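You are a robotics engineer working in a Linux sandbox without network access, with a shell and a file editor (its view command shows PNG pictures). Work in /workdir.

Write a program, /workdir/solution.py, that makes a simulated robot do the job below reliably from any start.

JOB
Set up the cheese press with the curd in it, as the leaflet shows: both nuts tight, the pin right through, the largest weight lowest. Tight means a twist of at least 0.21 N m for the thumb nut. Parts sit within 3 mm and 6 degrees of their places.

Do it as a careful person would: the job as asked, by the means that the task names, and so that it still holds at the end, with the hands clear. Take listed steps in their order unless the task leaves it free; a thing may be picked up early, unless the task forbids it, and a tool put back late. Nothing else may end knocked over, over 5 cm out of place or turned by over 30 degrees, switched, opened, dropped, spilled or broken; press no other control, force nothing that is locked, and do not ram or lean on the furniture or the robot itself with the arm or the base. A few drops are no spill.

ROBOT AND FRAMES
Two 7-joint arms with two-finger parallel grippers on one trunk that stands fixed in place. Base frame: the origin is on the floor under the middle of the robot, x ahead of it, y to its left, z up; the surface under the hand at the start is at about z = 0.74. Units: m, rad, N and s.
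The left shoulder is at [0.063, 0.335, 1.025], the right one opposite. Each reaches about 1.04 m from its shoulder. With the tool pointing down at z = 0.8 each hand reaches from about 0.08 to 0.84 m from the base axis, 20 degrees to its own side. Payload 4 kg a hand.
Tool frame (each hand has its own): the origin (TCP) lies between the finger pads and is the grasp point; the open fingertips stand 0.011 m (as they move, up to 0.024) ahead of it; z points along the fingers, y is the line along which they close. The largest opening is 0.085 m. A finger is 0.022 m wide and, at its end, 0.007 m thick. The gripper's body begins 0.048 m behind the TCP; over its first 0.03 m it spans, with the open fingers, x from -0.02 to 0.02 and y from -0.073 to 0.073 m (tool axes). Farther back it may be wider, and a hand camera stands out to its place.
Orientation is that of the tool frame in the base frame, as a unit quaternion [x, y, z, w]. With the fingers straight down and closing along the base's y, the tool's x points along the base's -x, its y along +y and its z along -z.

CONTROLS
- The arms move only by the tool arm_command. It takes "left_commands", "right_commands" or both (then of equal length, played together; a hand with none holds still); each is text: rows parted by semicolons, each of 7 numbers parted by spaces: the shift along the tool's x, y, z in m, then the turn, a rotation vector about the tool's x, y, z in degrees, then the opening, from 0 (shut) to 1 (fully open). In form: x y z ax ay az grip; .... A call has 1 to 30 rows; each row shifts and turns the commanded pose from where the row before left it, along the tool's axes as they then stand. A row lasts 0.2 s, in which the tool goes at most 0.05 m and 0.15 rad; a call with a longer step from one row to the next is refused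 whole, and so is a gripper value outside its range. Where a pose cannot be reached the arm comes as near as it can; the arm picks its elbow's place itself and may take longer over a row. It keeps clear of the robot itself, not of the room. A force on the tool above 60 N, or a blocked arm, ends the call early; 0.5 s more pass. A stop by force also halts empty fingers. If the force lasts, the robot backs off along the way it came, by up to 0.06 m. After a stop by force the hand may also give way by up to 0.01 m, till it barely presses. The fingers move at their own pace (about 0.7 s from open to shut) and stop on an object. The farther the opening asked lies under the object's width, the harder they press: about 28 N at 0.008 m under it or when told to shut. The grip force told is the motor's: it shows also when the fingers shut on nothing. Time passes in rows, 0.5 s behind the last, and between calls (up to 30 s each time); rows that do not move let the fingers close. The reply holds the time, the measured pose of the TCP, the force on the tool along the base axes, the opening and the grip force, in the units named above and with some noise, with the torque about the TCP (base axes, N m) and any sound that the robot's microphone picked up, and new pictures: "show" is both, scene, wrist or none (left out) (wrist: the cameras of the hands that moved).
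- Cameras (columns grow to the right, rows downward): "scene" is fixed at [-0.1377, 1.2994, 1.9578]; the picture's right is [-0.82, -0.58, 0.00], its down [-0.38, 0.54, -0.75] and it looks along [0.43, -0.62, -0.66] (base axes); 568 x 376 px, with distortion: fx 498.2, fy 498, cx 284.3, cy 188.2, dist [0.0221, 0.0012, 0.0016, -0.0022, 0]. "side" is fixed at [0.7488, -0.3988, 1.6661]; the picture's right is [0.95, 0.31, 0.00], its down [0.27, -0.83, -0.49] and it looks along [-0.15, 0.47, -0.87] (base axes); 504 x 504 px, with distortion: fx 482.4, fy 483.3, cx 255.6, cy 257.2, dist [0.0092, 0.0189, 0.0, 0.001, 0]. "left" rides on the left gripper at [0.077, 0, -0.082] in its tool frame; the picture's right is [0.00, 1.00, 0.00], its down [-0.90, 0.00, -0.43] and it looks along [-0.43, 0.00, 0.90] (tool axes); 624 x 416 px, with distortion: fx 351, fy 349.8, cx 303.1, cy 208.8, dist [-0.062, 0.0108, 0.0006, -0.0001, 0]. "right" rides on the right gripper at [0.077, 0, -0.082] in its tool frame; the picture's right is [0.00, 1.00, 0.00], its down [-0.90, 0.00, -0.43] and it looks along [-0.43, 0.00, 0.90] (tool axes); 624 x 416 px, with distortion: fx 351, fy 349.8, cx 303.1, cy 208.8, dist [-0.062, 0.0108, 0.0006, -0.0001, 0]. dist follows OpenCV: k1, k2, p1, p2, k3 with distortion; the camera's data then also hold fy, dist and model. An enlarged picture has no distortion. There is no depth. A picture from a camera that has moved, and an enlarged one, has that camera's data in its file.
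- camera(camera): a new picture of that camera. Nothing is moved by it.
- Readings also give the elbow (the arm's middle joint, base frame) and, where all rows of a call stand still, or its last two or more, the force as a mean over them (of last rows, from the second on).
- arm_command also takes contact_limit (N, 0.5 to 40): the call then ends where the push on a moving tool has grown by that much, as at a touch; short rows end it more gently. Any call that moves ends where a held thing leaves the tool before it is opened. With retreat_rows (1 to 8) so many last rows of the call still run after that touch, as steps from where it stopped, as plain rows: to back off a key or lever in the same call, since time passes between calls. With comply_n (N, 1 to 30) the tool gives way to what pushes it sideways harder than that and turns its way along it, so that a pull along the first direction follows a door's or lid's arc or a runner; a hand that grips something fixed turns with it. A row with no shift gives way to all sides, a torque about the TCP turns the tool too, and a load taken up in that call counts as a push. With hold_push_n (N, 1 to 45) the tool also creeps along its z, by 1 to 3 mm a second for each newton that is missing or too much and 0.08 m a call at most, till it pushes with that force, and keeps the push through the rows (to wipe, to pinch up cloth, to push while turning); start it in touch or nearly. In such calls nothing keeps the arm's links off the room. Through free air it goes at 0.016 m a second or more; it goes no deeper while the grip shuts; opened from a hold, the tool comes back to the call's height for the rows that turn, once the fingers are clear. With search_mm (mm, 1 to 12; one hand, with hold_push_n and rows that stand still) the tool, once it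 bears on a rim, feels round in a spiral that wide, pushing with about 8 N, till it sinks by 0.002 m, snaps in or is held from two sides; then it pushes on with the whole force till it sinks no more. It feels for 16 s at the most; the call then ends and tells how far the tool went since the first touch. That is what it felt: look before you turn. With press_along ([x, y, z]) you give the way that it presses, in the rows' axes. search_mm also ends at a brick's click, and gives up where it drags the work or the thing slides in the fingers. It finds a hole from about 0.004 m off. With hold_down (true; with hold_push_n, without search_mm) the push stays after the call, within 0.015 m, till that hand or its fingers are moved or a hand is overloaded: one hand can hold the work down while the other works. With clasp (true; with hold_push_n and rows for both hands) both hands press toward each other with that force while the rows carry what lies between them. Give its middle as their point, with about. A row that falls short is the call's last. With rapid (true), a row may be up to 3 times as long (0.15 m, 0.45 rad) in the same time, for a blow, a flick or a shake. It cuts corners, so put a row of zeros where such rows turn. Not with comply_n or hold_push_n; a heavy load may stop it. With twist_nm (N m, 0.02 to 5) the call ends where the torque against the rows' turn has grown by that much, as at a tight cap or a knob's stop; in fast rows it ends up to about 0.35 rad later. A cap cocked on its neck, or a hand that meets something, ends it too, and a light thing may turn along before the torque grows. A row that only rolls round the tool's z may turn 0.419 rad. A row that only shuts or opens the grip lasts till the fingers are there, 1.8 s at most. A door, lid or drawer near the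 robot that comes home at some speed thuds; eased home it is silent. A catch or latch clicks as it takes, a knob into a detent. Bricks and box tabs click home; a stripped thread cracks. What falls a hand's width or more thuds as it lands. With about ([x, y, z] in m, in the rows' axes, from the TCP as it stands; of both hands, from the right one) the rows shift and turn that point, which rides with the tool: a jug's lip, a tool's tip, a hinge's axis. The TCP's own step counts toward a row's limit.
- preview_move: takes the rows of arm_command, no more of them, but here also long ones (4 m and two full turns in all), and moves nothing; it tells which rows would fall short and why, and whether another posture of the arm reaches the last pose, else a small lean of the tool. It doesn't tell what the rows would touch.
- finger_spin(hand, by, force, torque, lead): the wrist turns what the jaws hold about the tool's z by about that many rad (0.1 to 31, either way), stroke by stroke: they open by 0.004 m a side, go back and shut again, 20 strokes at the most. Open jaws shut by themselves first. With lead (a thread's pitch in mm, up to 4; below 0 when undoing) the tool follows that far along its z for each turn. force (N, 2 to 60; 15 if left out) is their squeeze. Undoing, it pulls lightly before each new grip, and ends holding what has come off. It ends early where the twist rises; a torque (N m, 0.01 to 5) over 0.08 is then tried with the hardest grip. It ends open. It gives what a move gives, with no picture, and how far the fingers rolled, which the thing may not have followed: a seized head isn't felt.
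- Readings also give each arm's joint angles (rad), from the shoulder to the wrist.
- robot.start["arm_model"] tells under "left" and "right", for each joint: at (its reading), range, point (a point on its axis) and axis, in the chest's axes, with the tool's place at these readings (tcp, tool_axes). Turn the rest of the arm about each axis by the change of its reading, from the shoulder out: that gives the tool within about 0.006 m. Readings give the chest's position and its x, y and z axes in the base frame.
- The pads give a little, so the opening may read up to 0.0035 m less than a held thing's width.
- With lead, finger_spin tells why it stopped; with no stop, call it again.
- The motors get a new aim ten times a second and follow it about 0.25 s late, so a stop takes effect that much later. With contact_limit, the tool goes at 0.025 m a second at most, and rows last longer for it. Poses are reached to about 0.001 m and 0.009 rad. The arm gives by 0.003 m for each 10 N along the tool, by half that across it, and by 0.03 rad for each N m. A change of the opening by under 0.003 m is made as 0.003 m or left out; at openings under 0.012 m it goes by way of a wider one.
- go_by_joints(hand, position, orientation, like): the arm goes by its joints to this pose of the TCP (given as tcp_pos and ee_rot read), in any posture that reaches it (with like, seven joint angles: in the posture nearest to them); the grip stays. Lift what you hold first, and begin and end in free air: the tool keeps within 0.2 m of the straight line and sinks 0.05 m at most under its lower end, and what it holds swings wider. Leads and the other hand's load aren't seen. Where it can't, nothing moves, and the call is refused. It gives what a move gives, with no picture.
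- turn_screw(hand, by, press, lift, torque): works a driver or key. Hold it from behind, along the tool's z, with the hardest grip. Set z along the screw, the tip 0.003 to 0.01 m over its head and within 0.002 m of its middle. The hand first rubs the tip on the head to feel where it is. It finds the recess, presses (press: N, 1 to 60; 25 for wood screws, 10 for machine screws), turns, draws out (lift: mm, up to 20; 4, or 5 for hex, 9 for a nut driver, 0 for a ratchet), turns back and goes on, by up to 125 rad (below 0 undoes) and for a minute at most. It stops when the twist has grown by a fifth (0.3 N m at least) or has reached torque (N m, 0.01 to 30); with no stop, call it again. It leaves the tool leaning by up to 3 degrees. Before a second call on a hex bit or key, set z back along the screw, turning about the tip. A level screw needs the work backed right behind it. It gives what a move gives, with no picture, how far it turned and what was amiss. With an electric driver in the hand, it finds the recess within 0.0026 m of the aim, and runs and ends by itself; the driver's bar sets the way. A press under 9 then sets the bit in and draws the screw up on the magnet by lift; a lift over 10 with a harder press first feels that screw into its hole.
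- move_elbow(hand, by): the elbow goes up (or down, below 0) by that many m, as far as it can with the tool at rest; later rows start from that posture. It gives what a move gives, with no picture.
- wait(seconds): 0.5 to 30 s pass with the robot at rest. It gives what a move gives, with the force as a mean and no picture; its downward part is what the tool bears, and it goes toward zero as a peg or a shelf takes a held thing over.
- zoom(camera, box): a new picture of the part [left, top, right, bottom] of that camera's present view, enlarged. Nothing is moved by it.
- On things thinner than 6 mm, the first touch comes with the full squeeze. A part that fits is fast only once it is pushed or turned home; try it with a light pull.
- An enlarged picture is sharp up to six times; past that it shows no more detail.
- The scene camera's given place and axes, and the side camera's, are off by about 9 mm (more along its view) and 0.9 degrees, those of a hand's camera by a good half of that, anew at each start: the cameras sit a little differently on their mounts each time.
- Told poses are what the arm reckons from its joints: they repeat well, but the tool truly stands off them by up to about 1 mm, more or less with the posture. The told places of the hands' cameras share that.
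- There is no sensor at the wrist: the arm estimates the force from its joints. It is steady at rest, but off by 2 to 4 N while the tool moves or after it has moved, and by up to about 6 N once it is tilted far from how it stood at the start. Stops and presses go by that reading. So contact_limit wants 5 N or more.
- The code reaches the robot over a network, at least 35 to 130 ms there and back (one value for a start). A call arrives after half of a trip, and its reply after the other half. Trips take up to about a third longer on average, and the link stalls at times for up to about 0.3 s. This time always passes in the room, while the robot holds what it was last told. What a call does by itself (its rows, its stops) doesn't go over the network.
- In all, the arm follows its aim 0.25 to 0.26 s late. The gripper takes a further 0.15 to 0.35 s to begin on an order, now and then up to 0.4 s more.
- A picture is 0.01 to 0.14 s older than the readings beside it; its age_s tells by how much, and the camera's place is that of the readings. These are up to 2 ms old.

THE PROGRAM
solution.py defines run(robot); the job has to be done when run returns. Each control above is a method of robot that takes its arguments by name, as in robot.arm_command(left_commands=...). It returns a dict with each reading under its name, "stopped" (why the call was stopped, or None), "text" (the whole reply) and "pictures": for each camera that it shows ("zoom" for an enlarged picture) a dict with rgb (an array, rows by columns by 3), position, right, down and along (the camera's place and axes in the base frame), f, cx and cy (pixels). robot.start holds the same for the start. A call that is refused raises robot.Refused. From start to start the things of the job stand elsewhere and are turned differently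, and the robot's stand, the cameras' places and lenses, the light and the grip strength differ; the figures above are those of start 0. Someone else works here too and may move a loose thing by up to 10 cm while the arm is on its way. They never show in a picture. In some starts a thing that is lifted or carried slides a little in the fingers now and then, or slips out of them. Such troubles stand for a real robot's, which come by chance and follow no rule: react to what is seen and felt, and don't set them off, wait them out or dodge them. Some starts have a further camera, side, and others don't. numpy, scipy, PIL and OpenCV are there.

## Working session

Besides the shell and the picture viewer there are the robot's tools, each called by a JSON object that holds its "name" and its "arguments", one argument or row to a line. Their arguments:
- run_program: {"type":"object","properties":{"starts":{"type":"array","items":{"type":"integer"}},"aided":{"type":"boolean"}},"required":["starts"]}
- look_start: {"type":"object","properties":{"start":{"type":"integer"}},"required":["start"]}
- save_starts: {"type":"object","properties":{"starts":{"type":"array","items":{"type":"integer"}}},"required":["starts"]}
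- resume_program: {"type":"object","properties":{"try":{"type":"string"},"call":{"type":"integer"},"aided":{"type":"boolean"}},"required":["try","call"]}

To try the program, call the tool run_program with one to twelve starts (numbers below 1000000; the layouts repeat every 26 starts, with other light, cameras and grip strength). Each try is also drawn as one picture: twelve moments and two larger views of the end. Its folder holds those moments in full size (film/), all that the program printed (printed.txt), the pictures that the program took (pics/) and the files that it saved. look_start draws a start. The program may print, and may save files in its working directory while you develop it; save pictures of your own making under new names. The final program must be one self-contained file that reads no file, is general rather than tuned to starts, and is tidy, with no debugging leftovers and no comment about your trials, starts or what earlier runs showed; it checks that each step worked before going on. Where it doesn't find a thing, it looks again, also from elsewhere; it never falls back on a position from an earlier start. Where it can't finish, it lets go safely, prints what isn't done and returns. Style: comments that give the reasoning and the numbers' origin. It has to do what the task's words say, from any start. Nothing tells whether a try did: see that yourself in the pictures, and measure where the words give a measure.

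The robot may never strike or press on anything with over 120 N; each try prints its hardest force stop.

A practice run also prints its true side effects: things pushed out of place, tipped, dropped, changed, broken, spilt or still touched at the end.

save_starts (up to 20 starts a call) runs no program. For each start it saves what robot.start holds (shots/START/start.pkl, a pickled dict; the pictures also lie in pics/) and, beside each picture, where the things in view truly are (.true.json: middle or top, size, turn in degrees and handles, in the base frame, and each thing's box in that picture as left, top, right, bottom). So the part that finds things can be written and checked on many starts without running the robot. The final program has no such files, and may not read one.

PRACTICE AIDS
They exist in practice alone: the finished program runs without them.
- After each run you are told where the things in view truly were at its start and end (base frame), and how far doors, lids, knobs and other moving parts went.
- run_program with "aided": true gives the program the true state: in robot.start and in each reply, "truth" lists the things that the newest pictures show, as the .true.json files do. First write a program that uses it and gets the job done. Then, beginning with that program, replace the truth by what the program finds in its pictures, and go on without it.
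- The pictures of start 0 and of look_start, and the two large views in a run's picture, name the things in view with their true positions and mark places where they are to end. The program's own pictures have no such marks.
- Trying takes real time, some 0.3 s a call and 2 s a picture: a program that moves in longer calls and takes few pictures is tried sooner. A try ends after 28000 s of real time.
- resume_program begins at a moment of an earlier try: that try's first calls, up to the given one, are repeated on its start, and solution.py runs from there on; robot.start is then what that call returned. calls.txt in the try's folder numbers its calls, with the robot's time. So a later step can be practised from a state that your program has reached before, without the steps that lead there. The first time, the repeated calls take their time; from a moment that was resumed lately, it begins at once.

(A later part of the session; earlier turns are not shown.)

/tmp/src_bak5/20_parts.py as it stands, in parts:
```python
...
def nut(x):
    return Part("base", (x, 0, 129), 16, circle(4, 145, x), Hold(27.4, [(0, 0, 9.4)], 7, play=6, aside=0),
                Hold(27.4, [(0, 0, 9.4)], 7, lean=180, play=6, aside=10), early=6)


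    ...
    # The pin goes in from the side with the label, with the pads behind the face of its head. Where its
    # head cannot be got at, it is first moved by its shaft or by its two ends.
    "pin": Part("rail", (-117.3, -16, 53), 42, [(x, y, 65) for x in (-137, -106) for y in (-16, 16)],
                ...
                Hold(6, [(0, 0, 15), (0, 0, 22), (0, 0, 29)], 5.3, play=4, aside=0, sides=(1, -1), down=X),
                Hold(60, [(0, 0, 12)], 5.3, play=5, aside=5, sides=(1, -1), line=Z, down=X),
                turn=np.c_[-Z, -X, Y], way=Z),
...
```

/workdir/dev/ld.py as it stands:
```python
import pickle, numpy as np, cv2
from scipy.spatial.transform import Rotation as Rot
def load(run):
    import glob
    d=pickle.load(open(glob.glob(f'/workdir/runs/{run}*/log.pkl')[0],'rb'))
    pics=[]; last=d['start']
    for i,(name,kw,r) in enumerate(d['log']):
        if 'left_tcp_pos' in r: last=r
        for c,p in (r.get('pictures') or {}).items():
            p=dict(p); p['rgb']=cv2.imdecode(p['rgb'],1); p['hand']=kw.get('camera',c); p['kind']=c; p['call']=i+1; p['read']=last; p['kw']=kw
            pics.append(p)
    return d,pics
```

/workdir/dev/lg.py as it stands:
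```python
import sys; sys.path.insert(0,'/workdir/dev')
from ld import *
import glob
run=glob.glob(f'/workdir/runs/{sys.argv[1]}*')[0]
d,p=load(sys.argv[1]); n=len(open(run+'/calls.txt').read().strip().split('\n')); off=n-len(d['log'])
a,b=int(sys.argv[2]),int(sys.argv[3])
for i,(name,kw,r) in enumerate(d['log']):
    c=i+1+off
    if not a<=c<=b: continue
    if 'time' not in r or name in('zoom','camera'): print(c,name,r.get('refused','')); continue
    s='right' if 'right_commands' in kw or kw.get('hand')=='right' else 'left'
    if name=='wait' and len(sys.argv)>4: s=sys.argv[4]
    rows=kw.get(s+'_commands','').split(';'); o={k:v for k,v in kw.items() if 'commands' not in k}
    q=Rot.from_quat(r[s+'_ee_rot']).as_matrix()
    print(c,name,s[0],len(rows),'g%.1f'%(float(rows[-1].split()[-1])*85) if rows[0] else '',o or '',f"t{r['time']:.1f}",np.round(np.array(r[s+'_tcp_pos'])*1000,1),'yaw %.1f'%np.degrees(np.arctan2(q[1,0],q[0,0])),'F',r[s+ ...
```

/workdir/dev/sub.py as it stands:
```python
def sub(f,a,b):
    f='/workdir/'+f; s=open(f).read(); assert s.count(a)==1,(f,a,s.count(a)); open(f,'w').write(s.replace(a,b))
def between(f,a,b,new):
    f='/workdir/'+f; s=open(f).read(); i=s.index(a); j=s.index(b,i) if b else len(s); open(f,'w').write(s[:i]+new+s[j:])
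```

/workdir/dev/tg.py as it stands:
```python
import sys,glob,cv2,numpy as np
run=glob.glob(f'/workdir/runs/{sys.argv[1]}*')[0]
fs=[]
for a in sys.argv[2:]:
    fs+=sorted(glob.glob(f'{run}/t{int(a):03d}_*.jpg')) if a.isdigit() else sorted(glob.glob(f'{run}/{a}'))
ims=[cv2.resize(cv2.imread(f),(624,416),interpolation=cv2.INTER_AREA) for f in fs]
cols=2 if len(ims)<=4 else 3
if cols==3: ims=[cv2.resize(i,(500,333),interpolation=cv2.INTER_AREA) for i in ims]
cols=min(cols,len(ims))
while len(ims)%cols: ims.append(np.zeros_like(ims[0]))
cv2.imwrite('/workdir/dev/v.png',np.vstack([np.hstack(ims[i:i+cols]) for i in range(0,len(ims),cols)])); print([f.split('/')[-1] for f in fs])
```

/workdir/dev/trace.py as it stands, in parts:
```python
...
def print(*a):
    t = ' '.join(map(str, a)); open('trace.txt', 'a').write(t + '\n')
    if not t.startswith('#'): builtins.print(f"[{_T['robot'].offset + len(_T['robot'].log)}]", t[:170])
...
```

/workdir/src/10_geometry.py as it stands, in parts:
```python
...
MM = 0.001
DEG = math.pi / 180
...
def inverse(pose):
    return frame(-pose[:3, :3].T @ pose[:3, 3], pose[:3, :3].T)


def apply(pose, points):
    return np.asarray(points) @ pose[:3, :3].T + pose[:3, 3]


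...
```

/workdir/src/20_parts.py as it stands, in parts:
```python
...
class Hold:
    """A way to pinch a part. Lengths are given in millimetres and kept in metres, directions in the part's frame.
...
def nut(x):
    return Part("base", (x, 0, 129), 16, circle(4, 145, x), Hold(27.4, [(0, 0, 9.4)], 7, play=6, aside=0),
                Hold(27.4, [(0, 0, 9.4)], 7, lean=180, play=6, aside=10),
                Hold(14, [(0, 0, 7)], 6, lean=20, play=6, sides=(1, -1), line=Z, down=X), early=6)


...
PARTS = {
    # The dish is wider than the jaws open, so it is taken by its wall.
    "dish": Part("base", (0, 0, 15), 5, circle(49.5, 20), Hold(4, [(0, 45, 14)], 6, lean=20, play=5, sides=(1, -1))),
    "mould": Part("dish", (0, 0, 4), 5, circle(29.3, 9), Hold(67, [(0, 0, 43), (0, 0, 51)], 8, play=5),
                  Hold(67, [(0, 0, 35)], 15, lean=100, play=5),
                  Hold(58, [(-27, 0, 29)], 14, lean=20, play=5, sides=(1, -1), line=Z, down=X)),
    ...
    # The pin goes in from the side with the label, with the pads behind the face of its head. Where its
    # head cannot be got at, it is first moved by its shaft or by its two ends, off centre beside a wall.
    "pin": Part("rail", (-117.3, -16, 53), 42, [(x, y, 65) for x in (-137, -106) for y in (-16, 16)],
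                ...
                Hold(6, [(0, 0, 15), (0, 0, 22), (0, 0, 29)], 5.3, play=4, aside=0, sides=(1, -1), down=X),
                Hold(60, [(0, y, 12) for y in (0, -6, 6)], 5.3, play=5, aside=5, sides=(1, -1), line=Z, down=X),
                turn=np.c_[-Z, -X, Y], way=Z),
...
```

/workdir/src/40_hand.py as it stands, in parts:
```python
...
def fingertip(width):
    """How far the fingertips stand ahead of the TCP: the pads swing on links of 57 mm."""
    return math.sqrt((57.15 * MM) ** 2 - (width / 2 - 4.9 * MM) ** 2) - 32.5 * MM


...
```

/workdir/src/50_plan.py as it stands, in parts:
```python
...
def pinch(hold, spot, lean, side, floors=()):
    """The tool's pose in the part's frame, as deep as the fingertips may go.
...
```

{"name": "resume_program", "arguments": {
  "try": "049_start33",
  "call": 603
}}

```text
start 33: the program ran to its end; ended at 2064 s after 201 calls; force stops 0; side effects: none; picture: runs/050_start33/film.png
truly, at the start (base frame, m): cheese press base middle [0.708, 0.038, 0.812], turned 90.0 degrees; whey dish middle [0.612, 0.281, 0.749], turned -69.0 degrees; cheese mould middle [0.495, 0.436, 0.769], turned -126.0 degrees; round of curd middle [0.766, 0.281, 0.766], turned -92.0 degrees; wooden follower middle [0.855, 0.411, 0.754], turned 27.0 degrees; head rail middle [0.466, 0.04, 0.772], turned 82.0 degrees; press plunger middle [0.584, 0.057, 0.771], turned -98.0 degrees; press arm middle [0.53, 0.047, 0.769], turned -90.0 degrees; pivot pin middle [0.635, -0.217, 0.747], turned 98.0 degrees; large iron weight middle [0.638, -0.395, 0.746], turned -129.0 degrees; middle iron weight middle [0.595, -0.115, 0.746], turned -3.0 degrees; small iron weight middle [0.469, -0.131, 0.746],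 turned -8.0 degrees; thumb nut middle [0.474, 0.224, 0.747], turned 100.0 degrees; thumb nut middle [0.404, -0.209, 0.747], turned -33.0 degrees; pin holder middle [0.702, -0.21, 0.753], turned -90.0 degrees; curd saucer middle [0.766, 0.281, 0.747], turned -92.0 degrees
truly, at the end (base frame, m): cheese press base middle [0.709, 0.039, 0.812], turned 89.0 degrees; whey dish middle [0.709, 0.018, 0.764], turned -87.0 degrees; cheese mould middle [0.709, 0.018, 0.788], turned -172.0 degrees; round of curd middle [0.71, 0.017, 0.785], turned -109.0 degrees; wooden follower middle [0.71, 0.018, 0.82], turned -34.0 degrees; head rail middle [0.709, -0.009, 0.887], turned 89.0 degrees; press plunger middle [0.71, 0.019, 0.865], turned -100.0 degrees; press arm middle [0.711, 0.038, 0.924], turned 89.0 degrees; pivot pin middle [0.644, 0.124, 0.747], turned -8.0 degrees; large iron weight middle [0.638, -0.395, 0.746], turned -129.0 degrees; middle iron weight middle [0.595, -0.115, 0.746], turned -3.0 degrees; small iron weight middle [0.469, -0.131, 0.746], turned -8.0 degrees; thumb nut middle [0.71, 0.083, 0.876], turned 72.0 degrees; thumb nut middle [0.707, -0.045, 0.876], turned -88.0 degrees; curd saucer middle [0.766, 0.281, 0.747], turned -92.0 degrees; leaflet middle [0.952, 0.066, 0.873], turned -87.0 degrees
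[628] the fingers did not close on the pin; looking again
[654] neither hand can get at the pin; looking again
[678] neither hand can get at the pin; looking again
[702] neither hand can get at the pin; looking again
[726] neither hand can get at the pin; looking again
[750] neither hand can get at the pin; looking again
[774] neither hand can get at the pin; looking again
[798] neither hand can get at the pin; looking again
[804] GAVE UP the pin could not be put in
```

```bash
cd /workdir; grep -v "joints\|survey" runs/050_start33/trace.txt | cut -c1-170 | head -24; python dev/lg.py 050 620 631 | cut -c1-190; ls runs/050_start33 | grep "^t0[01]"; python dev/tg.py 050 7 8 10 11
```

```text
#615 measure pin: 0.72 1052 [1.5 -0.5 1.5] [1.9 0.6 -5.7] z 7.6 tilt 88.8
#615 measure pin: 0.72 1052 [1.5 -0.5 1.5] [1.9 0.6 -5.7] z 7.6 tilt 88.8
#615 measure pin: 0.72 1052 [1.5 -0.5 1.5] [1.9 0.6 -5.7] z 7.6 tilt 88.8
#621 measure pin: 0.70 1054 [0.3 0.0 -0.0] [-0.5 -0.2 0.0] z 7.6 tilt 89.3
#621 measure pin: 0.70 1054 [0.3 0.0 -0.0] [-0.5 -0.2 0.0] z 7.6 tilt 89.3
#621 measure pin: 0.70 1054 [0.3 0.0 -0.0] [-0.5 -0.2 0.0] z 7.6 tilt 89.3
#621 plan pin: left relay cost 13.3 lean 45 take [402.5 33.5 -25.0] put [488.4 51.1 -91.0]
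#624 measure pin: 0.86 332 [-0.5 -0.4 -0.0] [-0.6 0.0 -0.1] z 7.7 tilt 89.9
#626 measure pin: 0.84 666 [-0.1 0.1 0.2] [-0.0 0.0 -0.0] z 7.9 tilt 89.9
#627 at pin: t 1349 off [0.7 -0.1 -0.5] [0.2 -0.1 0.2] F [0.0 0.6 -1.2] w 69.9 sq 0 
#628 shut pin: t 1350 off [-0.2 0.3 -0.4] [0.2 0.1 0.2] F [-1.7 2.2 -1.2] w 48.1 sq 1 
the fingers did not close on the pin; looking again
#636 measure base: 0.84 1586 [0.1 0.1 0.0] [0.0 0.0 -0.1] z 0.0 tilt 0.0
#648 measure pin: 0.66 1058 [-0.6 -0.2 -1.2] [-1.3 0.2 1.5] z 8.3 tilt 90.1
#648 measure pin: 0.66 1058 [-0.6 -0.2 -1.2] [-1.3 0.2 1.5] z 8.3 tilt 90.1
#648 measure pin: 0.66 1058 [-0.6 -0.2 -1.2] [-1.3 0.2 1.5] z 8.3 tilt 90.1
#654 measure pin: 0.67 1058 [-0.0 0.1 0.1] [0.6 -0.0 0.1] z 8.3 tilt 89.5
#654 measure pin: 0.67 1058 [-0.0 0.1 0.1] [0.6 -0.0 0.1] z 8.3 tilt 89.5
#654 measure pin: 0.67 1058 [-0.0 0.1 0.1] [0.6 -0.0 0.1] z 8.3 tilt 89.5
neither hand can get at the pin; looking again
#660 measure base: 0.79 1585 [0.0 0.1 0.0] [0.0 0.0 0.1] z 0.0 tilt 0.0
#672 measure pin: 0.68 1045 [-0.9 0.3 -1.1] [0.7 -0.1 1.7] z 7.5 tilt 89.1
#672 measure pin: 0.68 1045 [-0.9 0.3 -1.1] [0.7 -0.1 1.7] z 7.5 tilt 89.1
#672 measure pin: 0.68 1045 [-0.9 0.3 -1.1] [0.7 -0.1 1.7] z 7.5 tilt 89.1
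620 arm_command l 5 g28.0  t1310.4 [592.  172.3 858.4] yaw -0.3 F [-0.5, 0.3, -0.5] T [-0.15, -0.07, -0.2] w28.1 0.0  
621 zoom 
622 arm_command l 1 g70.0  t1341.9 [592.  172.3 858.5] yaw -0.3 F [-0.8, 0.1, -0.8] T [-0.1, -0.13, -0.19] w69.9 0.1  
623 arm_command l 8 g70.0  t1344.8 [568.8 118.8 797.8] yaw -5.2 F [-0.2, -0.2, -2.5] T [-0.08, -0.15, -0.01] w69.9 0.1  
624 zoom 
625 arm_command l 5 g70.0  t1346.7 [626.6 120.1 786.7] yaw -4.4 F [-0.4, -0.3, -3.2] T [-0.18, -0.24, -0.19] w69.9 0.0  
626 zoom 
627 arm_command l 8 g70.0 {'contact_limit': 7} t1349.2 [627.4 119.3 763.6] yaw -4.4 F [0.0, 0.6, -1.2] T [-0.29, 0.04, -0.21] w69.9 0.1  
628 arm_command l 1 g48.0  t1350.4 [626.5 119.7 763.7] yaw -4.3 F [-1.7, 2.2, -1.2] T [-0.34, 0.15, -0.2] w48.1 1.1  
629 arm_command l 1 g70.0  t1351.7 [626.7 119.7 763.9] yaw -4.8 F [0.3, 1.4, -1.7] T [-0.31, 0.01, -0.33] w69.9 0.0  
630 arm_command l 5 g70.0  t1353.3 [626.6 119.4 808.6] yaw -4.8 F [0.5, 0.6, -3.4] T [-0.2, -0.27, -0.36] w69.9 0.0  
631 arm_command l 12 g70.0  t1356.4 [ 638.9  -78.3 1019.4] yaw 0.1 F [0.6, 0.6, -1.4] T [-0.22, 0.01, -0.22] w69.9 0.0  
t001_615_measure_pin.jpg
t002_615_measure_pin.jpg
t003_615_measure_pin.jpg
t004_621_measure_pin.jpg
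t005_621_measure_pin.jpg
t006_621_measure_pin.jpg
t007_624_measure_pin.jpg
t008_626_measure_pin.jpg
t009_636_measure_base.jpg
t010_648_measure_pin.jpg
t011_648_measure_pin.jpg
t012_648_measure_pin.jpg
t013_654_measure_pin.jpg
t014_654_measure_pin.jpg
t015_654_measure_pin.jpg
t016_660_measure_base.jpg
t017_672_measure_pin.jpg
t018_672_measure_pin.jpg
t019_672_measure_pin.jpg
['t007_624_measure_pin.jpg', 't008_626_measure_pin.jpg', 't010_648_measure_pin.jpg', 't011_648_measure_pin.jpg']
```

View /workdir/dev/v.png

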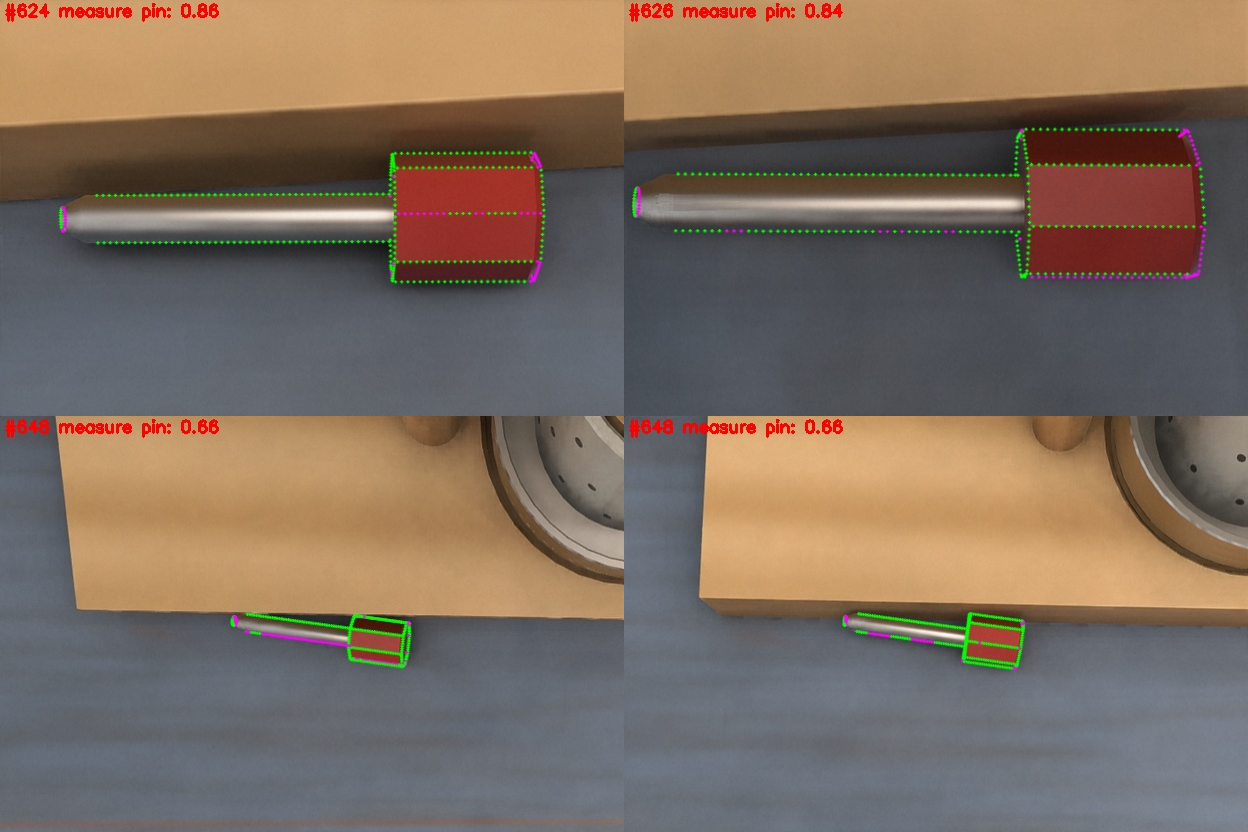

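```bash
cd /workdir; python - <<'P'
exec(open('dev/sub.py').read())
sub('src/20_parts.py','''Hold(60, [(0, y, 12) for y in (0, -6, 6)], 5.3, play=5, aside=5, sides=(1, -1), line=Z, down=X),''','''Hold(60, [(0, 0, 12)], 5.3, play=5, aside=5, sides=(1, -1), line=Z, down=X),''')
sub('src/20_parts.py','''by its two ends, off centre beside a wall.''','''by its two ends.''')
sub('src/20_parts.py','''                Hold(27.4, [(0, 0, 9.4)], 7, lean=180, play=6, aside=10),
                Hold(14, [(0, 0, 7)], 6, lean=20, play=6, sides=(1, -1), line=Z, down=X), early=6)''','''                Hold(27.4, [(0, 0, 9.4)], 7, lean=180, play=6, aside=10), early=6)''')
P
cat > dev/t_bite2.py <<'E'
exec(open('/workdir/dev/geo.py').read())
h=PARTS['pin'].holds[2]
for l in h.leans[6:]:
    tool=pinch(h,h.spots[0],l,1,[(X,7.5*MM-2.3*MM)]); p=apply(inverse(tool),[0,0,.042])*1000
    print(round(l/DEG),'tip from pad edge',round(11-abs(p[0]),1),'from pad end',round(fingertip(h.width)*1000-p[2],1))
d,pics=load('050'); rd=d['log'][627-604][2]; print(rd['left_tcp_pos'],rd['left_ee_rot'])
E
python dev/t_bite2.py
```

```text
0 tip from pad edge 11.0 from pad end 5.2
7 tip from pad edge 9.2 from pad end 4.0
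15 tip from pad edge 7.4 from pad end 3.4
22 tip from pad edge 6.0 from pad end 3.1
30 tip from pad edge 6.0 from pad end 2.5
38 tip from pad edge 6.0 from pad end 2.0
45 tip from pad edge 6.0 from pad end 1.4
[0.6274, 0.1193, 0.7636] [0.923, -0.034, 0.383, 0.012]
```

```bash
cd /workdir && ls && wc -l src/*.py && cat src/00_head.py src/10_geometry.py src/20_parts.py
```

```text
__pycache__
dev
pics
runs
shots
solution.py
src
start0
   17 src/00_head.py
  224 src/10_geometry.py
  192 src/20_parts.py
  290 src/30_vision.py
  269 src/40_hand.py
  124 src/50_plan.py
  301 src/60_bench.py
  102 src/65_nuts.py
  396 src/70_job.py
   12 src/80_run.py
 1927 total
"""Set up the cheese press as its leaflet shows."""

import collections
import contextlib
import copy
import functools
import itertools
import math

import cv2
import numpy as np
from scipy import ndimage
from scipy.spatial import Delaunay, cKDTree
from scipy.spatial.transform import Rotation

PIXEL_CENTRE = 0.5

# ---------------------------------------------------------------- frames

MM = 0.001
DEG = math.pi / 180
X, Y, Z = np.eye(3)


def unit(v):
    v = np.asarray(v, float)
    return v / np.linalg.norm(v, axis=-1, keepdims=True)


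def frame(origin=(0, 0, 0), turn=None):
    """4 x 4 pose from an origin and a rotation matrix."""
    pose = np.eye(4)
    pose[:3, 3] = origin
    if turn is not None:
        pose[:3, :3] = turn
    return pose


def spin(vector):
    """Rotation matrix of a rotation vector."""
    return cv2.Rodrigues(np.asarray(vector, float))[0]


def turn_of(matrix):
    """Rotation vector of a rotation matrix."""
    return Rotation.from_matrix(matrix[:3, :3]).as_rotvec()


def level(origin, yaw=0.0):
    """Pose of an upright thing."""
    return frame(origin, spin(Z * yaw))


def yaw_of(pose):
    return math.atan2(pose[1, 0], pose[0, 0])


def tilt_of(pose):
    return math.acos(min(1.0, max(-1.0, pose[2, 2])))


def upright(pose):
    """Whether a thing's z is within about 5 degrees of the vertical, either way up."""
    return abs(pose[2, 2]) > 0.995


def wrap(angle, period=2 * math.pi):
    return (angle + period / 2) % period - period / 2


def inverse(pose):
    return frame(-pose[:3, :3].T @ pose[:3, 3], pose[:3, :3].T)


def apply(pose, points):
    return np.asarray(points) @ pose[:3, :3].T + pose[:3, 3]


def shifted(pose, by):
    return frame(pose[:3, 3] + by, pose[:3, :3])


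def turned(pose, vector, pivot):
    turn = spin(vector)
    return frame(pivot + turn @ (pose[:3, 3] - pivot), turn @ pose[:3, :3])


def gap(a, b):
    """Distance between the origins of two poses."""
    return float(np.linalg.norm(a[:3, 3] - b[:3, 3]))


# ---------------------------------------------------------------- shapes

class Shape:
    """A part as boxes and rods, for hiding and clearance, and as the edges that show in a picture.

    It is built in millimetres and answers in metres.
    """

    def __init__(self, step=1.5, squash=1.0):
        self.step, self.scale = step, np.array([1, squash, 1])  # a soft part looks narrower between the pads
        self.boxes, self.rods, self.sides = [], [], []
        self.points, self.tangents = np.zeros((0, 3)), np.zeros((0, 3))

    def _add(self, points, tangents):
        self.points = np.vstack([self.points, points * MM])
        self.tangents = np.vstack([self.tangents, np.broadcast_to(tangents, points.shape)])
        return self

    def _shares(self, length, least):
        count = max(least, round(length / self.step + 0.013))
        return (np.arange(count)[:, None] + 0.5) / count

    def line(self, *corners):
        corners = np.array(corners, float)
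        for a, b in zip(corners, corners[1:]):
            self._add(a + self._shares(np.linalg.norm(b - a), 2) * (b - a), unit(b - a))
        return self

    def ring(self, centre, radius, axis=2):
        u, v = np.eye(3)[(axis + 1) % 3], np.eye(3)[(axis + 2) % 3]
        angle = 2 * math.pi * self._shares(2 * math.pi * radius, 24)
        cos, sin = np.cos(angle), np.sin(angle)
        return self._add(np.array(centre, float) + radius * (cos * u + sin * v), cos * v - sin * u)

    def box(self, xs, ys, zs, edges=True):
        spans = np.sort(np.array([xs, ys, zs], float))
        self.boxes.append((spans.mean(1) * MM, np.diff(spans)[:, 0] / 2 * MM))
        if edges:
            for axis in range(3):
                for u, v in itertools.product(spans[(axis + 1) % 3], spans[(axis + 2) % 3]):
                    self.line(*(np.roll([end, u, v], axis) for end in spans[axis]))
        return self

    def rod(self, span, radius, at=(0, 0), axis=2, bore=0.0, bevel=(0, 0), edges=True):
        """A cylinder or tube along an axis. A bevel of None leaves that end's rim out of the edges."""
        def on_axis(along):
            return np.roll([along, at[0], at[1]], axis).astype(float)

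        self.rods.append((on_axis(np.mean(span)) * MM, axis, (span[1] - span[0]) / 2 * MM, radius * MM, bore * MM))
        if edges:
            low, high = span[0] + (bevel[0] or 0), span[1] - (bevel[1] or 0)
            for end, shoulder, cut in zip(span, (low, high), bevel):
                if cut is not None:
                    self.ring(on_axis(shoulder), radius, axis)
                if cut:
                    self.ring(on_axis(end), radius - cut, axis)
            spine = on_axis(low) + self._shares(high - low, 2) * (on_axis(high) - on_axis(low))
            self.sides.append((spine * MM, np.eye(3)[axis], radius * MM))
        return self

    def wires(self):
        """Points along the edges of all solids, for telling how near they come to another shape."""
        wire = Shape(4)
        for centre, half in self.boxes:
            spans = np.c_[centre - half, centre + half] / MM
            wire.box(*spans)._add(np.array(list(itertools.product(*spans))), X)
        for centre, axis, half, radius, _ in self.rods:
            for along in np.linspace(-half, half, 2 + int(half / (5 * MM))):
                wire.ring((centre + along * np.eye(3)[axis]) / MM, radius / MM, axis)
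        return wire.points

    def middle(self):
        return (self.wires.max(0) + self.wires.min(0)) / 2

    def half(self):
        return self.wires.max(0) - self.middle

    def edges(self, eye):
        """Points and tangents of all edges, with the rods' outlines as seen from eye (own frame)."""
        points, tangents = [self.points], [self.tangents]
        for spine, axis, radius in self.sides:
            out = eye / self.scale - spine[0]
            out -= axis * (out @ axis)
            far = max(np.linalg.norm(out), radius * 1.001)
            cos = radius / far
            for sign in (-1, 1):
                offset = radius * (cos * out + sign * math.sqrt(1 - cos * cos) * np.cross(axis, out)) / far
                points.append(spine + offset)
                tangents.append(np.broadcast_to(axis, spine.shape))
        return np.vstack(points) * self.scale, np.vstack(tangents) * self.scale

    def hides(self, eye, points, shrink):
        """Which of the points lie behind the solids, shrunk so that their own surface stays visible."""
        eye, rays = eye / self.scale, (points - eye) / self.scale
        rays = np.where(np.abs(rays) < 1e-9, 1e-9, rays)
        hidden = np.zeros(len(points), bool)
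        for centre, half in self.boxes:
            half = np.maximum(half - shrink, 1e-5)
            a, b = (centre - half - eye) / rays, (centre + half - eye) / rays
            hidden |= np.maximum(np.minimum(a, b).max(1), 0) < np.minimum(np.maximum(a, b).min(1), 1)
        for centre, axis, half, radius, bore in self.rods:
            start, across = eye - centre, [k for k in range(3) if k != axis]
            half = max(half - shrink, 1e-5)
            a, b = (-half - start[axis]) / rays[:, axis], (half - start[axis]) / rays[:, axis]
            speed = (rays[:, across] ** 2).sum(1)
            middle = -(rays[:, across] @ start[across]) / speed
            miss = start[across] @ start[across] - middle ** 2 * speed
            chord = np.sqrt(np.maximum((radius - shrink) ** 2 - miss, 0) / speed)
            enter = np.maximum(np.maximum(np.minimum(a, b), middle - chord), 0)
            leave = np.minimum(np.minimum(np.maximum(a, b), middle + chord), 1)
            hit = enter < leave
            if bore:
                chord = np.sqrt(np.maximum((bore + shrink) ** 2 - miss, 0) / speed)
                hit &= (enter < middle - chord) | (leave > middle + chord)
            hidden |= hit
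        return hidden

    def distance(self, points):
        """Signed distance of points (own frame) from the solids."""
        def outside(excess):
            return np.linalg.norm(np.maximum(excess, 0), axis=1) + np.minimum(excess.max(1), 0)

        best = np.full(len(points), np.inf)
        for centre, half in self.boxes:
            best = np.minimum(best, outside(np.abs(points - centre) - half))
        for centre, axis, half, radius, bore in self.rods:
            local = points - centre
            out = np.linalg.norm(np.delete(local, axis, 1), axis=1)
            radial = np.maximum(out - radius, bore - out) if bore else out - radius
            best = np.minimum(best, outside(np.c_[radial, np.abs(local[:, axis]) - half]))
        return best


def clearance(shape, pose, others, enough):
    """How near a shape comes to other things, pairs of shape and pose; no more than enough is told."""
    least = enough
    for other, place in others:
        relative = inverse(place) @ pose
        apart = np.abs(apply(relative, shape.middle) - other.middle) - np.abs(relative[:3, :3]) @ shape.half - other.half
        if apart.max() < enough:
            for a, b, into in ((shape, other, relative), (other, shape, inverse(relative))):
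                points = apply(into, a.wires)
                points = points[(np.abs(points - b.middle) < b.half + enough).all(1)]
                if len(points):
                    least = min(least, b.distance(points).min())
    return least
# ---------------------------------------------------------------- parts

# All sizes are in millimetres, measured on close pictures of the parts. Each part's frame has z up
# from its underside as it stands in the finished press.

TABLE = 0.74


def base_shape():
    """Origin under the recess; the long end, over which the weights hang, is +x."""
    shape = Shape(2).box((-140, 180), (-60, 60), (0, 20)).ring((0, 0, 20), 49.5).ring((0, 0, 18.5), 48)
    for x in (-64, 64):
        shape.rod((20, 115), 9, at=(x, 0)).rod((115, 145), 4, at=(x, 0), bevel=(None, 0.5))
    return shape


def rail_shape():
    """Origin under the plunger's hole; the fork is at -x."""
    end, back, front, slot, floor = -137, -129.2, -105.3, 6.75, 40.2
    shape = Shape().box((end, 82), (-16, 16), (0, 14), edges=False)
    shape.box((end, front), (-16, 16), (0, floor), edges=False).box((end, back), (-16, 16), (0, 65), edges=False)
    for side in (-1, 1):
        y, inner = side * 16, side * slot
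        shape.box((end, front), (inner, y), (0, 65), edges=False)
        shape.line((end, y, 0), (82, y, 0), (82, y, 14), (front, y, 14), (front, y, 65), (end, y, 65), (end, y, 0))
        shape.line((front, y, 65), (front, inner, 65), (back, inner, 65), (back, 0, 65))
        shape.line((front, inner, 65), (front, inner, floor), (front, 0, floor))
        shape.ring((side * 64, 0, 14), 5.77).ring((-117.3, y, 53), 4.76, axis=1)
    for x, z in ((end, 0), (end, 65), (82, 0), (82, 14), (front, 14)):
        shape.line((x, -16, z), (x, 16, z))
    return shape.ring((0, 0, 14), 7.8)


def arm_shape():
    """Origin under the eye; it tapers toward the pan with its peg at +x."""
    shape = Shape().box((-11.5, 12.4), (-6, 6), (0, 24), edges=False).box((12.4, 267.5), (-6, 6), (0, 12), edges=False)
    for share in (0.125, 0.375, 0.625, 0.875):
        shape.box((12.4, 12.4 + 223 * share), (-6, 6), (0, 24 - 12 * share), edges=False)
    for y in (-6, 6):
        shape.line((250, y, 0), (-11.5, y, 0), (-11.5, y, 24), (12.4, y, 24), (236, y, 12), (250, y, 12))
        shape.ring((0, y, 12), 4.77, axis=1)
    for x, z in ((-11.5, 0), (-11.5, 24), (12.4, 24)):
        shape.line((x, -6, z), (x, 6, z))
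    return shape.rod((0, 12), 18, at=(267.5, 0)).rod((12, 58), 4, at=(267.5, 0), bevel=(None, 1.5))


def polygon(sides, radius, phase=0.0):
    angles = (np.arange(sides + 1) + phase) * 2 * math.pi / sides
    return list(zip(radius * np.cos(angles), radius * np.sin(angles)))


def pin_shape():
    """Origin where the shaft leaves the eight-sided head; the shaft points along z."""
    shape = Shape(0.8).rod((0, 38), 3, bevel=(None, None)).rod((-18, 0), 7.5, edges=False).ring((0, 0, 42), 1.5)
    corners = polygon(8, 7.5 / math.cos(math.pi / 8), 0.5)
    for z in (-18, 0):
        shape.line(*[(x, y, z) for x, y in corners])
    for x, y in corners[:-1]:
        shape.line((x, y, -18), (x, y, 0))
    return shape


def nut_shape():
    """A many-sided head on a collar. Its corners stand little over its flats, so it is drawn round."""
    shape = Shape(0.8).rod((4.8, 14), 13.7, bore=4.4, bevel=(0, 0.8)).rod((0, 4.8), 8, bore=4.4, bevel=(0, None))
    return shape.ring((0, 0, 14), 4.9).ring((0, 0, 0), 4.9)


def curd_shape(width=56):
    return Shape(1, width / 56).rod((0, 42), 28, bevel=(3, 3))


def weight_shape(radius):
    return Shape(1).rod((0, 12), radius, bore=4.75, bevel=(1.2, 1.2)).ring((0, 0, 12), 6.25).ring((0, 0, 10.5), 4.75)


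def card_shape():
    """The leaflet, an A3 sheet on a board; origin at its lower edge, x up the sheet."""
    shape = Shape(4).box((0, 297), (-210, 210), (-10, 0), edges=False)
    return shape.line((297, -210, 0), (0, -210, 0), (0, 210, 0), (297, 210, 0))


def holder_shape():
    """A wooden stand with a socket and a cradle for the pin. It is not needed, but is in the way."""
    shape = Shape().box((-50, -10), (-12, 28), (0, 26)).ring((-30, 8, 26), 7).box((-10, 50), (-12, 28), (0, 8))
    shape.box((10, 40), (6, 28), (8, 17)).box((19, 31), (-28, -12), (0, 12.5))
    return shape.box((17, 21), (6, 28), (17, 22)).box((29, 33), (6, 28), (17, 22))


SHAPES = {
    "leaflet": card_shape(),
    "holder": holder_shape(),
    "saucer": Shape(2).rod((0, 5), 45, edges=False).rod((5, 14), 55, bore=40, bevel=(None, 0)),
    "base": base_shape(),
    "dish": (Shape(1).rod((0, 18), 47, bore=44.4).ring((0, 0, 18), 44.4)
             .rod((4, 9), 29.3, bevel=(0, 2.2)).rod((0, 4), 44.4, edges=False)),
    "mould": Shape(1).rod((0, 58), 33.5, bore=30).ring((0, 0, 58), 31).ring((0, 0, 57), 30),
    "curd": curd_shape(),
    "follower": Shape(1).rod((0, 12), 29).rod((12, 28), 13, bevel=(0, 1)),
    "rail": rail_shape(),
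    "first nut": nut_shape(),
    "second nut": nut_shape(),
    "plunger": Shape(1).rod((0, 48), 6, bevel=(0, None)).rod((48, 62), 12, bevel=(0, 1)),
    "arm": arm_shape(),
    "pin": pin_shape(),
    "large weight": weight_shape(27),
    "middle weight": weight_shape(22.5),
    "small weight": weight_shape(18.5),
}
ROUND = set(SHAPES) - {"leaflet", "holder", "base", "rail", "arm"}  # their turn about their own z does not matter


class Hold:
    """A way to pinch a part. Lengths are given in millimetres and kept in metres, directions in the part's frame.

    width  its size between the pads, which close along line
    spots  where it may be pinched, the best first
    dip    how far beyond a spot the fingertips may reach in the direction down
    lean   how far the tool may lean from down about the closing line, in degrees
    play   the room between it and each open pad
    aside  how far a leaning pad may be moved sideways for its lower corner to cover the spot
    sides  where the hand's camera may be: 1 is the part's -x side and -1 the other
    """

    def __init__(self, width, spots, dip, lean=45, play=8, aside=6, sides=(1,), line=Y, down=-Z):
        self.width, self.spots, self.dip, self.aside = width * MM, np.array(spots) * MM, dip * MM, aside * MM
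        self.leans = [angle * DEG for angle in np.arange(-180, 180, 7.5) if abs(angle) <= lean]
        self.opening = min(width + 2 * play, 85) * MM
        self.sides, self.line, self.down = sides, line, down


class Part:
    """Where a part belongs and how it gets there. Lengths are given in millimetres and kept in metres.

    on, seat  the thing that locates it, and its origin's place in that thing's frame
    depth     how far it slides along way, a direction of its own, from the first possible touch to its seat
    marks     the points of that thing which have to be seen for aiming
    holds     the first is for putting it in, the others only for moving it or turning it over
    early     how far short of its seat the fingers let go
    """

    def __init__(self, on, seat, depth, marks, *holds, early=0, turn=None, way=-Z):
        self.on, self.seat, self.depth = on, frame(np.array(seat) * MM, turn), depth * MM
        self.marks, self.holds, self.early, self.way = np.array(marks) * MM, holds, early * MM, way


def circle(radius, z, x=0):
    return [(x + u, v, z) for u, v in polygon(8, radius)[:-1]]


def nut(x):
    return Part("base", (x, 0, 129), 16, circle(4, 145, x), Hold(27.4, [(0, 0, 9.4)], 7, play=6, aside=0),
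                Hold(27.4, [(0, 0, 9.4)], 7, lean=180, play=6, aside=10), early=6)


def weight(radius, below):
    return Part("arm", (267.5, 0, 12 + below), 46 - below, circle(4, 58, 267.5), Hold(2 * radius, [(0, 0, 6)], 3.7))


# In the leaflet's order.
PARTS = {
    # The dish is wider than the jaws open, so it is taken by its wall.
    "dish": Part("base", (0, 0, 15), 5, circle(49.5, 20), Hold(4, [(0, 45, 14)], 6, lean=20, play=5, sides=(1, -1))),
    "mould": Part("dish", (0, 0, 4), 5, circle(29.3, 9), Hold(67, [(0, 0, 43), (0, 0, 51)], 8, play=5),
                  Hold(67, [(0, 0, 35)], 15, lean=100, play=5),
                  Hold(58, [(-27, 0, 29)], 14, lean=20, play=5, sides=(1, -1), line=Z, down=X)),
    "curd": Part("mould", (0, 0, 5), 53, circle(31, 58), Hold(56, [(0, 0, 34)], 6, lean=25),
                 Hold(56, [(0, 0, 24)], 18, lean=100), early=27),
    "follower": Part("mould", (0, 0, 47), 11, circle(31, 58), Hold(26, [(0, 0, 20)], 6),
                     Hold(58, [(0, 0, 6)], 9, lean=180, play=6)),
    # The fork puts the rail's centre of mass near x = -56, and it would block a camera on its side.
    "rail": Part("base", (0, 0, 115), 30, circle(4, 145, -64) + circle(4, 145, 64),
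                 Hold(32, [(-48, 0, 7), (-32, 0, 7), (-64, 0, 7)], 4.7, sides=(-1,)),
                 Hold(31.7, [(-121, 0, 49)], 20, lean=100, play=6, sides=(1, -1), line=X)),
    "first nut": nut(-64),
    "second nut": nut(64),
    "plunger": Part("rail", (0, 0, -21), 35, circle(7.8, 14), Hold(24, [(0, 0, 55)], 11, lean=55),
                    Hold(12, [(0, 0, 20), (0, 0, 32)], 18, lean=180, play=6)),
    "arm": Part("rail", (-117.3, 0, 41), 24, [(x, y, 65) for x in (-129, -106) for y in (-7, 7)],
                Hold(12, [(66, 0, 10), (80, 0, 10), (110, 0, 10), (150, 0, 10)], 7.5, lean=55),
                Hold(8, [(267.5, 0, 40)], 20, lean=120, play=6, sides=(1, -1), line=X)),
    # The pin goes in from the side with the label, with the pads behind the face of its head. Where its
    # head cannot be got at, it is first moved by its shaft or by its two ends.
    "pin": Part("rail", (-117.3, -16, 53), 42, [(x, y, 65) for x in (-137, -106) for y in (-16, 16)],
                Hold(15, [(0, 0, -13.5), (0, 0, -18), (0, 0, -21.5)], 5.3, play=6, aside=0, sides=(1, -1), down=X),
                Hold(6, [(0, 0, 15), (0, 0, 22), (0, 0, 29)], 5.3, play=4, aside=0, sides=(1, -1), down=X),
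                Hold(60, [(0, 0, 12)], 5.3, play=5, aside=5, sides=(1, -1), line=Z, down=X),
                turn=np.c_[-Z, -X, Y], way=Z),
    "large weight": weight(27, 0),
    "middle weight": weight(22.5, 12),
    "small weight": weight(18.5, 24),
}
```

```bash
cd /workdir && cat src/50_plan.py
```

```text
# ---------------------------------------------------------------- choosing a grip

TABLE_TOP = (Shape().box((300, 1200), (-750, 750), (-30, 0), edges=False), level(Z * TABLE))
OVER_POSTS = TABLE + 0.15  # a carried part has to clear the studs, which end 5 mm lower
LARGEST_LEAN = 56 * DEG  # beyond this the wrist comes down to the table

Grip = collections.namedtuple("Grip", "hand hold held take put cost")  # held: the part in the tool frame


def pinch(hold, spot, lean, side, floors=()):
    """The tool's pose in the part's frame, as deep as the fingertips may go.

    floors holds further pairs of a direction in the part's frame and how far they may pass the spot that way.
    """
    along = spin(hold.line * lean) @ hold.down
    across = np.cross(hold.line, along)
    if along @ hold.down > 0.3:
        floors = [(hold.down, hold.dip), *floors]

    def past(aside):
        def corner(down):  # how much lower than its middle the lowest corner of a fingertip is
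            return 11 * MM * abs(across @ down) + (hold.opening / 2 + 7.5 * MM) * abs(hold.line @ down)

        return min(12 * MM, *((dip - aside * (across @ down) - corner(down)) / max(along @ down, 0.3)
                              for down, dip in floors))

    reach = min(abs(across @ hold.down) * 14 * MM, hold.aside)
    aside = max(np.linspace(-reach, reach, 7), key=lambda aside: past(aside) - 0.1 * abs(aside))
    origin = spot + (past(aside) - fingertip(hold.width)) * along + aside * across
    return frame(origin, np.c_[side * across, side * hold.line, along])


def bite(shape, hold, tool):
    """How many square millimetres of a part come within 0.8 mm of the better placed pad."""
    face = np.array(list(itertools.product(np.arange(-10.5, 11), [0], -np.arange(0.5, 25)))) * MM
    pads = [face + (0, side * (hold.width / 2 - 0.8 * MM), fingertip(hold.width)) for side in (-1, 1)]
    return max((shape.distance(apply(tool, pad)) < 0).sum() for pad in pads)


def footings(shape, poses):
    """Poses of a part, grouped by what is down for them: that way in its frame, and how far it reaches that way."""
    groups = [poses] if upright(poses[0]) else [[pose] for pose in poses]
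    return [(group, -group[0][2, :3], (shape.wires @ -group[0][2, :3]).max()) for group in groups]


def alike(name, pose):
    """Poses of a part that cannot be told from this one; for a lying round part, those with y level."""
    if name not in ROUND:
        return [pose]
    if abs(pose[2, 2]) > 0.9:
        return [pose @ level(0, turn) for turn in np.arange(24) * 15 * DEG]
    return [pose @ level(0, math.atan2(-pose[2, 1], -pose[2, 0]) + turn) for turn in (0, math.pi)]


def crowding(tool, opening, others):
    """What it costs to bring the open hand to a pose from above; infinite where it would touch something."""
    shape = hand_shape(round(opening / MM), 2)
    # The higher poses keep it from under the rail and the arm.
    if any(clearance(shape, shifted(tool, rise * Z), others, 2 * MM) < 1.2 * MM for rise in (0, 0.04, 0.08, 0.12)):
        return math.inf
    # Lifted a little, the hand is clear of what lies under it and only its neighbours count.
    return 3 * (1 - clearance(shape, shifted(tool, 8 * MM * Z), others, 7 * MM) / (7 * MM)) ** 2


def best_grip(hands, name, others, start, goals, seated, limit=math.inf):
    """The hand and grip that take a part from where it lies to one of some poses at the least cost."""
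    part, shape = PARTS[name], SHAPES[name]
    ways = [(hold, *way) for hold in part.holds[:1 if seated else None]
            for way in itertools.product(enumerate(hold.spots), hold.leans, hold.sides)]
    options = []
    for feet, (hold, (rank, spot), lean, side) in itertools.product(
            itertools.product(footings(shape, alike(name, start)), footings(shape, goals)), ways):
        if min(down @ spin(hold.line * lean) @ hold.down for _, down, _ in feet) < math.cos(LARGEST_LEAN):
            continue
        # The fingertips stay 2.3 mm over what the part stands on, both before and after.
        tool = pinch(hold, spot, lean, side, [(down, reach - spot @ down - 2.3 * MM) for _, down, reach in feet])
        if bite(shape, hold, tool) < 25:
            continue
        shallow = max((spot - tool[:3, 3]) @ tool[:3, 2] - fingertip(hold.width), 0)  # the pads would ride up and off
        handicap = 0.4 * rank + part.holds.index(hold) + (shallow / (2 * MM)) ** 2
        for hand in hands:
            ends = [[(pose, *effort(hand, pose @ tool, way_out(part, pose, onto_seat))) for pose in poses]
                    for (poses, _, _), onto_seat in zip(feet, (False, seated))]
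            takes, puts = ([end for end in side if end[1] < math.inf] for side in ends)
            for (take, take_cost, take_roll), (put, put_cost, put_roll) in itertools.product(takes, puts):
                cost = take_cost + put_cost + handicap + 0.25 * (take_roll - put_roll) ** 2
                options.append((cost, hand, hold, tool, take, put))

    known = {}

    def crowded(pose, hold, tool, back=0 * Z):
        key = (id(pose), id(tool), back.any())
        if key not in known:
            known[key] = crowding(shifted(pose @ tool, back), hold.opening, [*others, (shape, shifted(pose, back))])
        return known[key]

    best = Grip(None, None, None, None, None, limit)
    for cost, hand, hold, tool, take, put in sorted(options, key=lambda option: option[0]):
        if cost >= best.cost:
            break
        cost += crowded(take, hold, tool)
        if cost < best.cost:
            cost += crowded(put, hold, tool, -put[:3, :3] @ part.way * part.early * seated)
        if cost < best.cost:
            best = Grip(hand, hold, inverse(tool), take, put, cost)
    return best


def way_out(part, pose, seated):
    """The shift from a part's place to the farthest point of its way there."""
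    if not seated:
        return 0.07 * Z
    back = -pose[:3, :3] @ part.way * (part.depth + 0.01)
    return back + Z * max(OVER_POSTS - pose[2, 3] - back[2], 0.015)


def effort(hand, tool, rise):
    """What a tool pose and the way to it cost an arm, and the roll that it asks."""
    if tool[2, 2] > -math.cos(LARGEST_LEAN):
        return math.inf, 0
    # With the camera on the upper side it looks down on the work and stays clear of the table.
    lean = math.acos(min(1.0, -tool[2, 2])) * (1 if tool[2, 0] > -0.01 else 1.4)
    cost = (lean / (20 * DEG)) ** 2 + max(hand.strain(tool), hand.strain(shifted(tool, rise)))
    return cost, hand.posture(tool).roll
```

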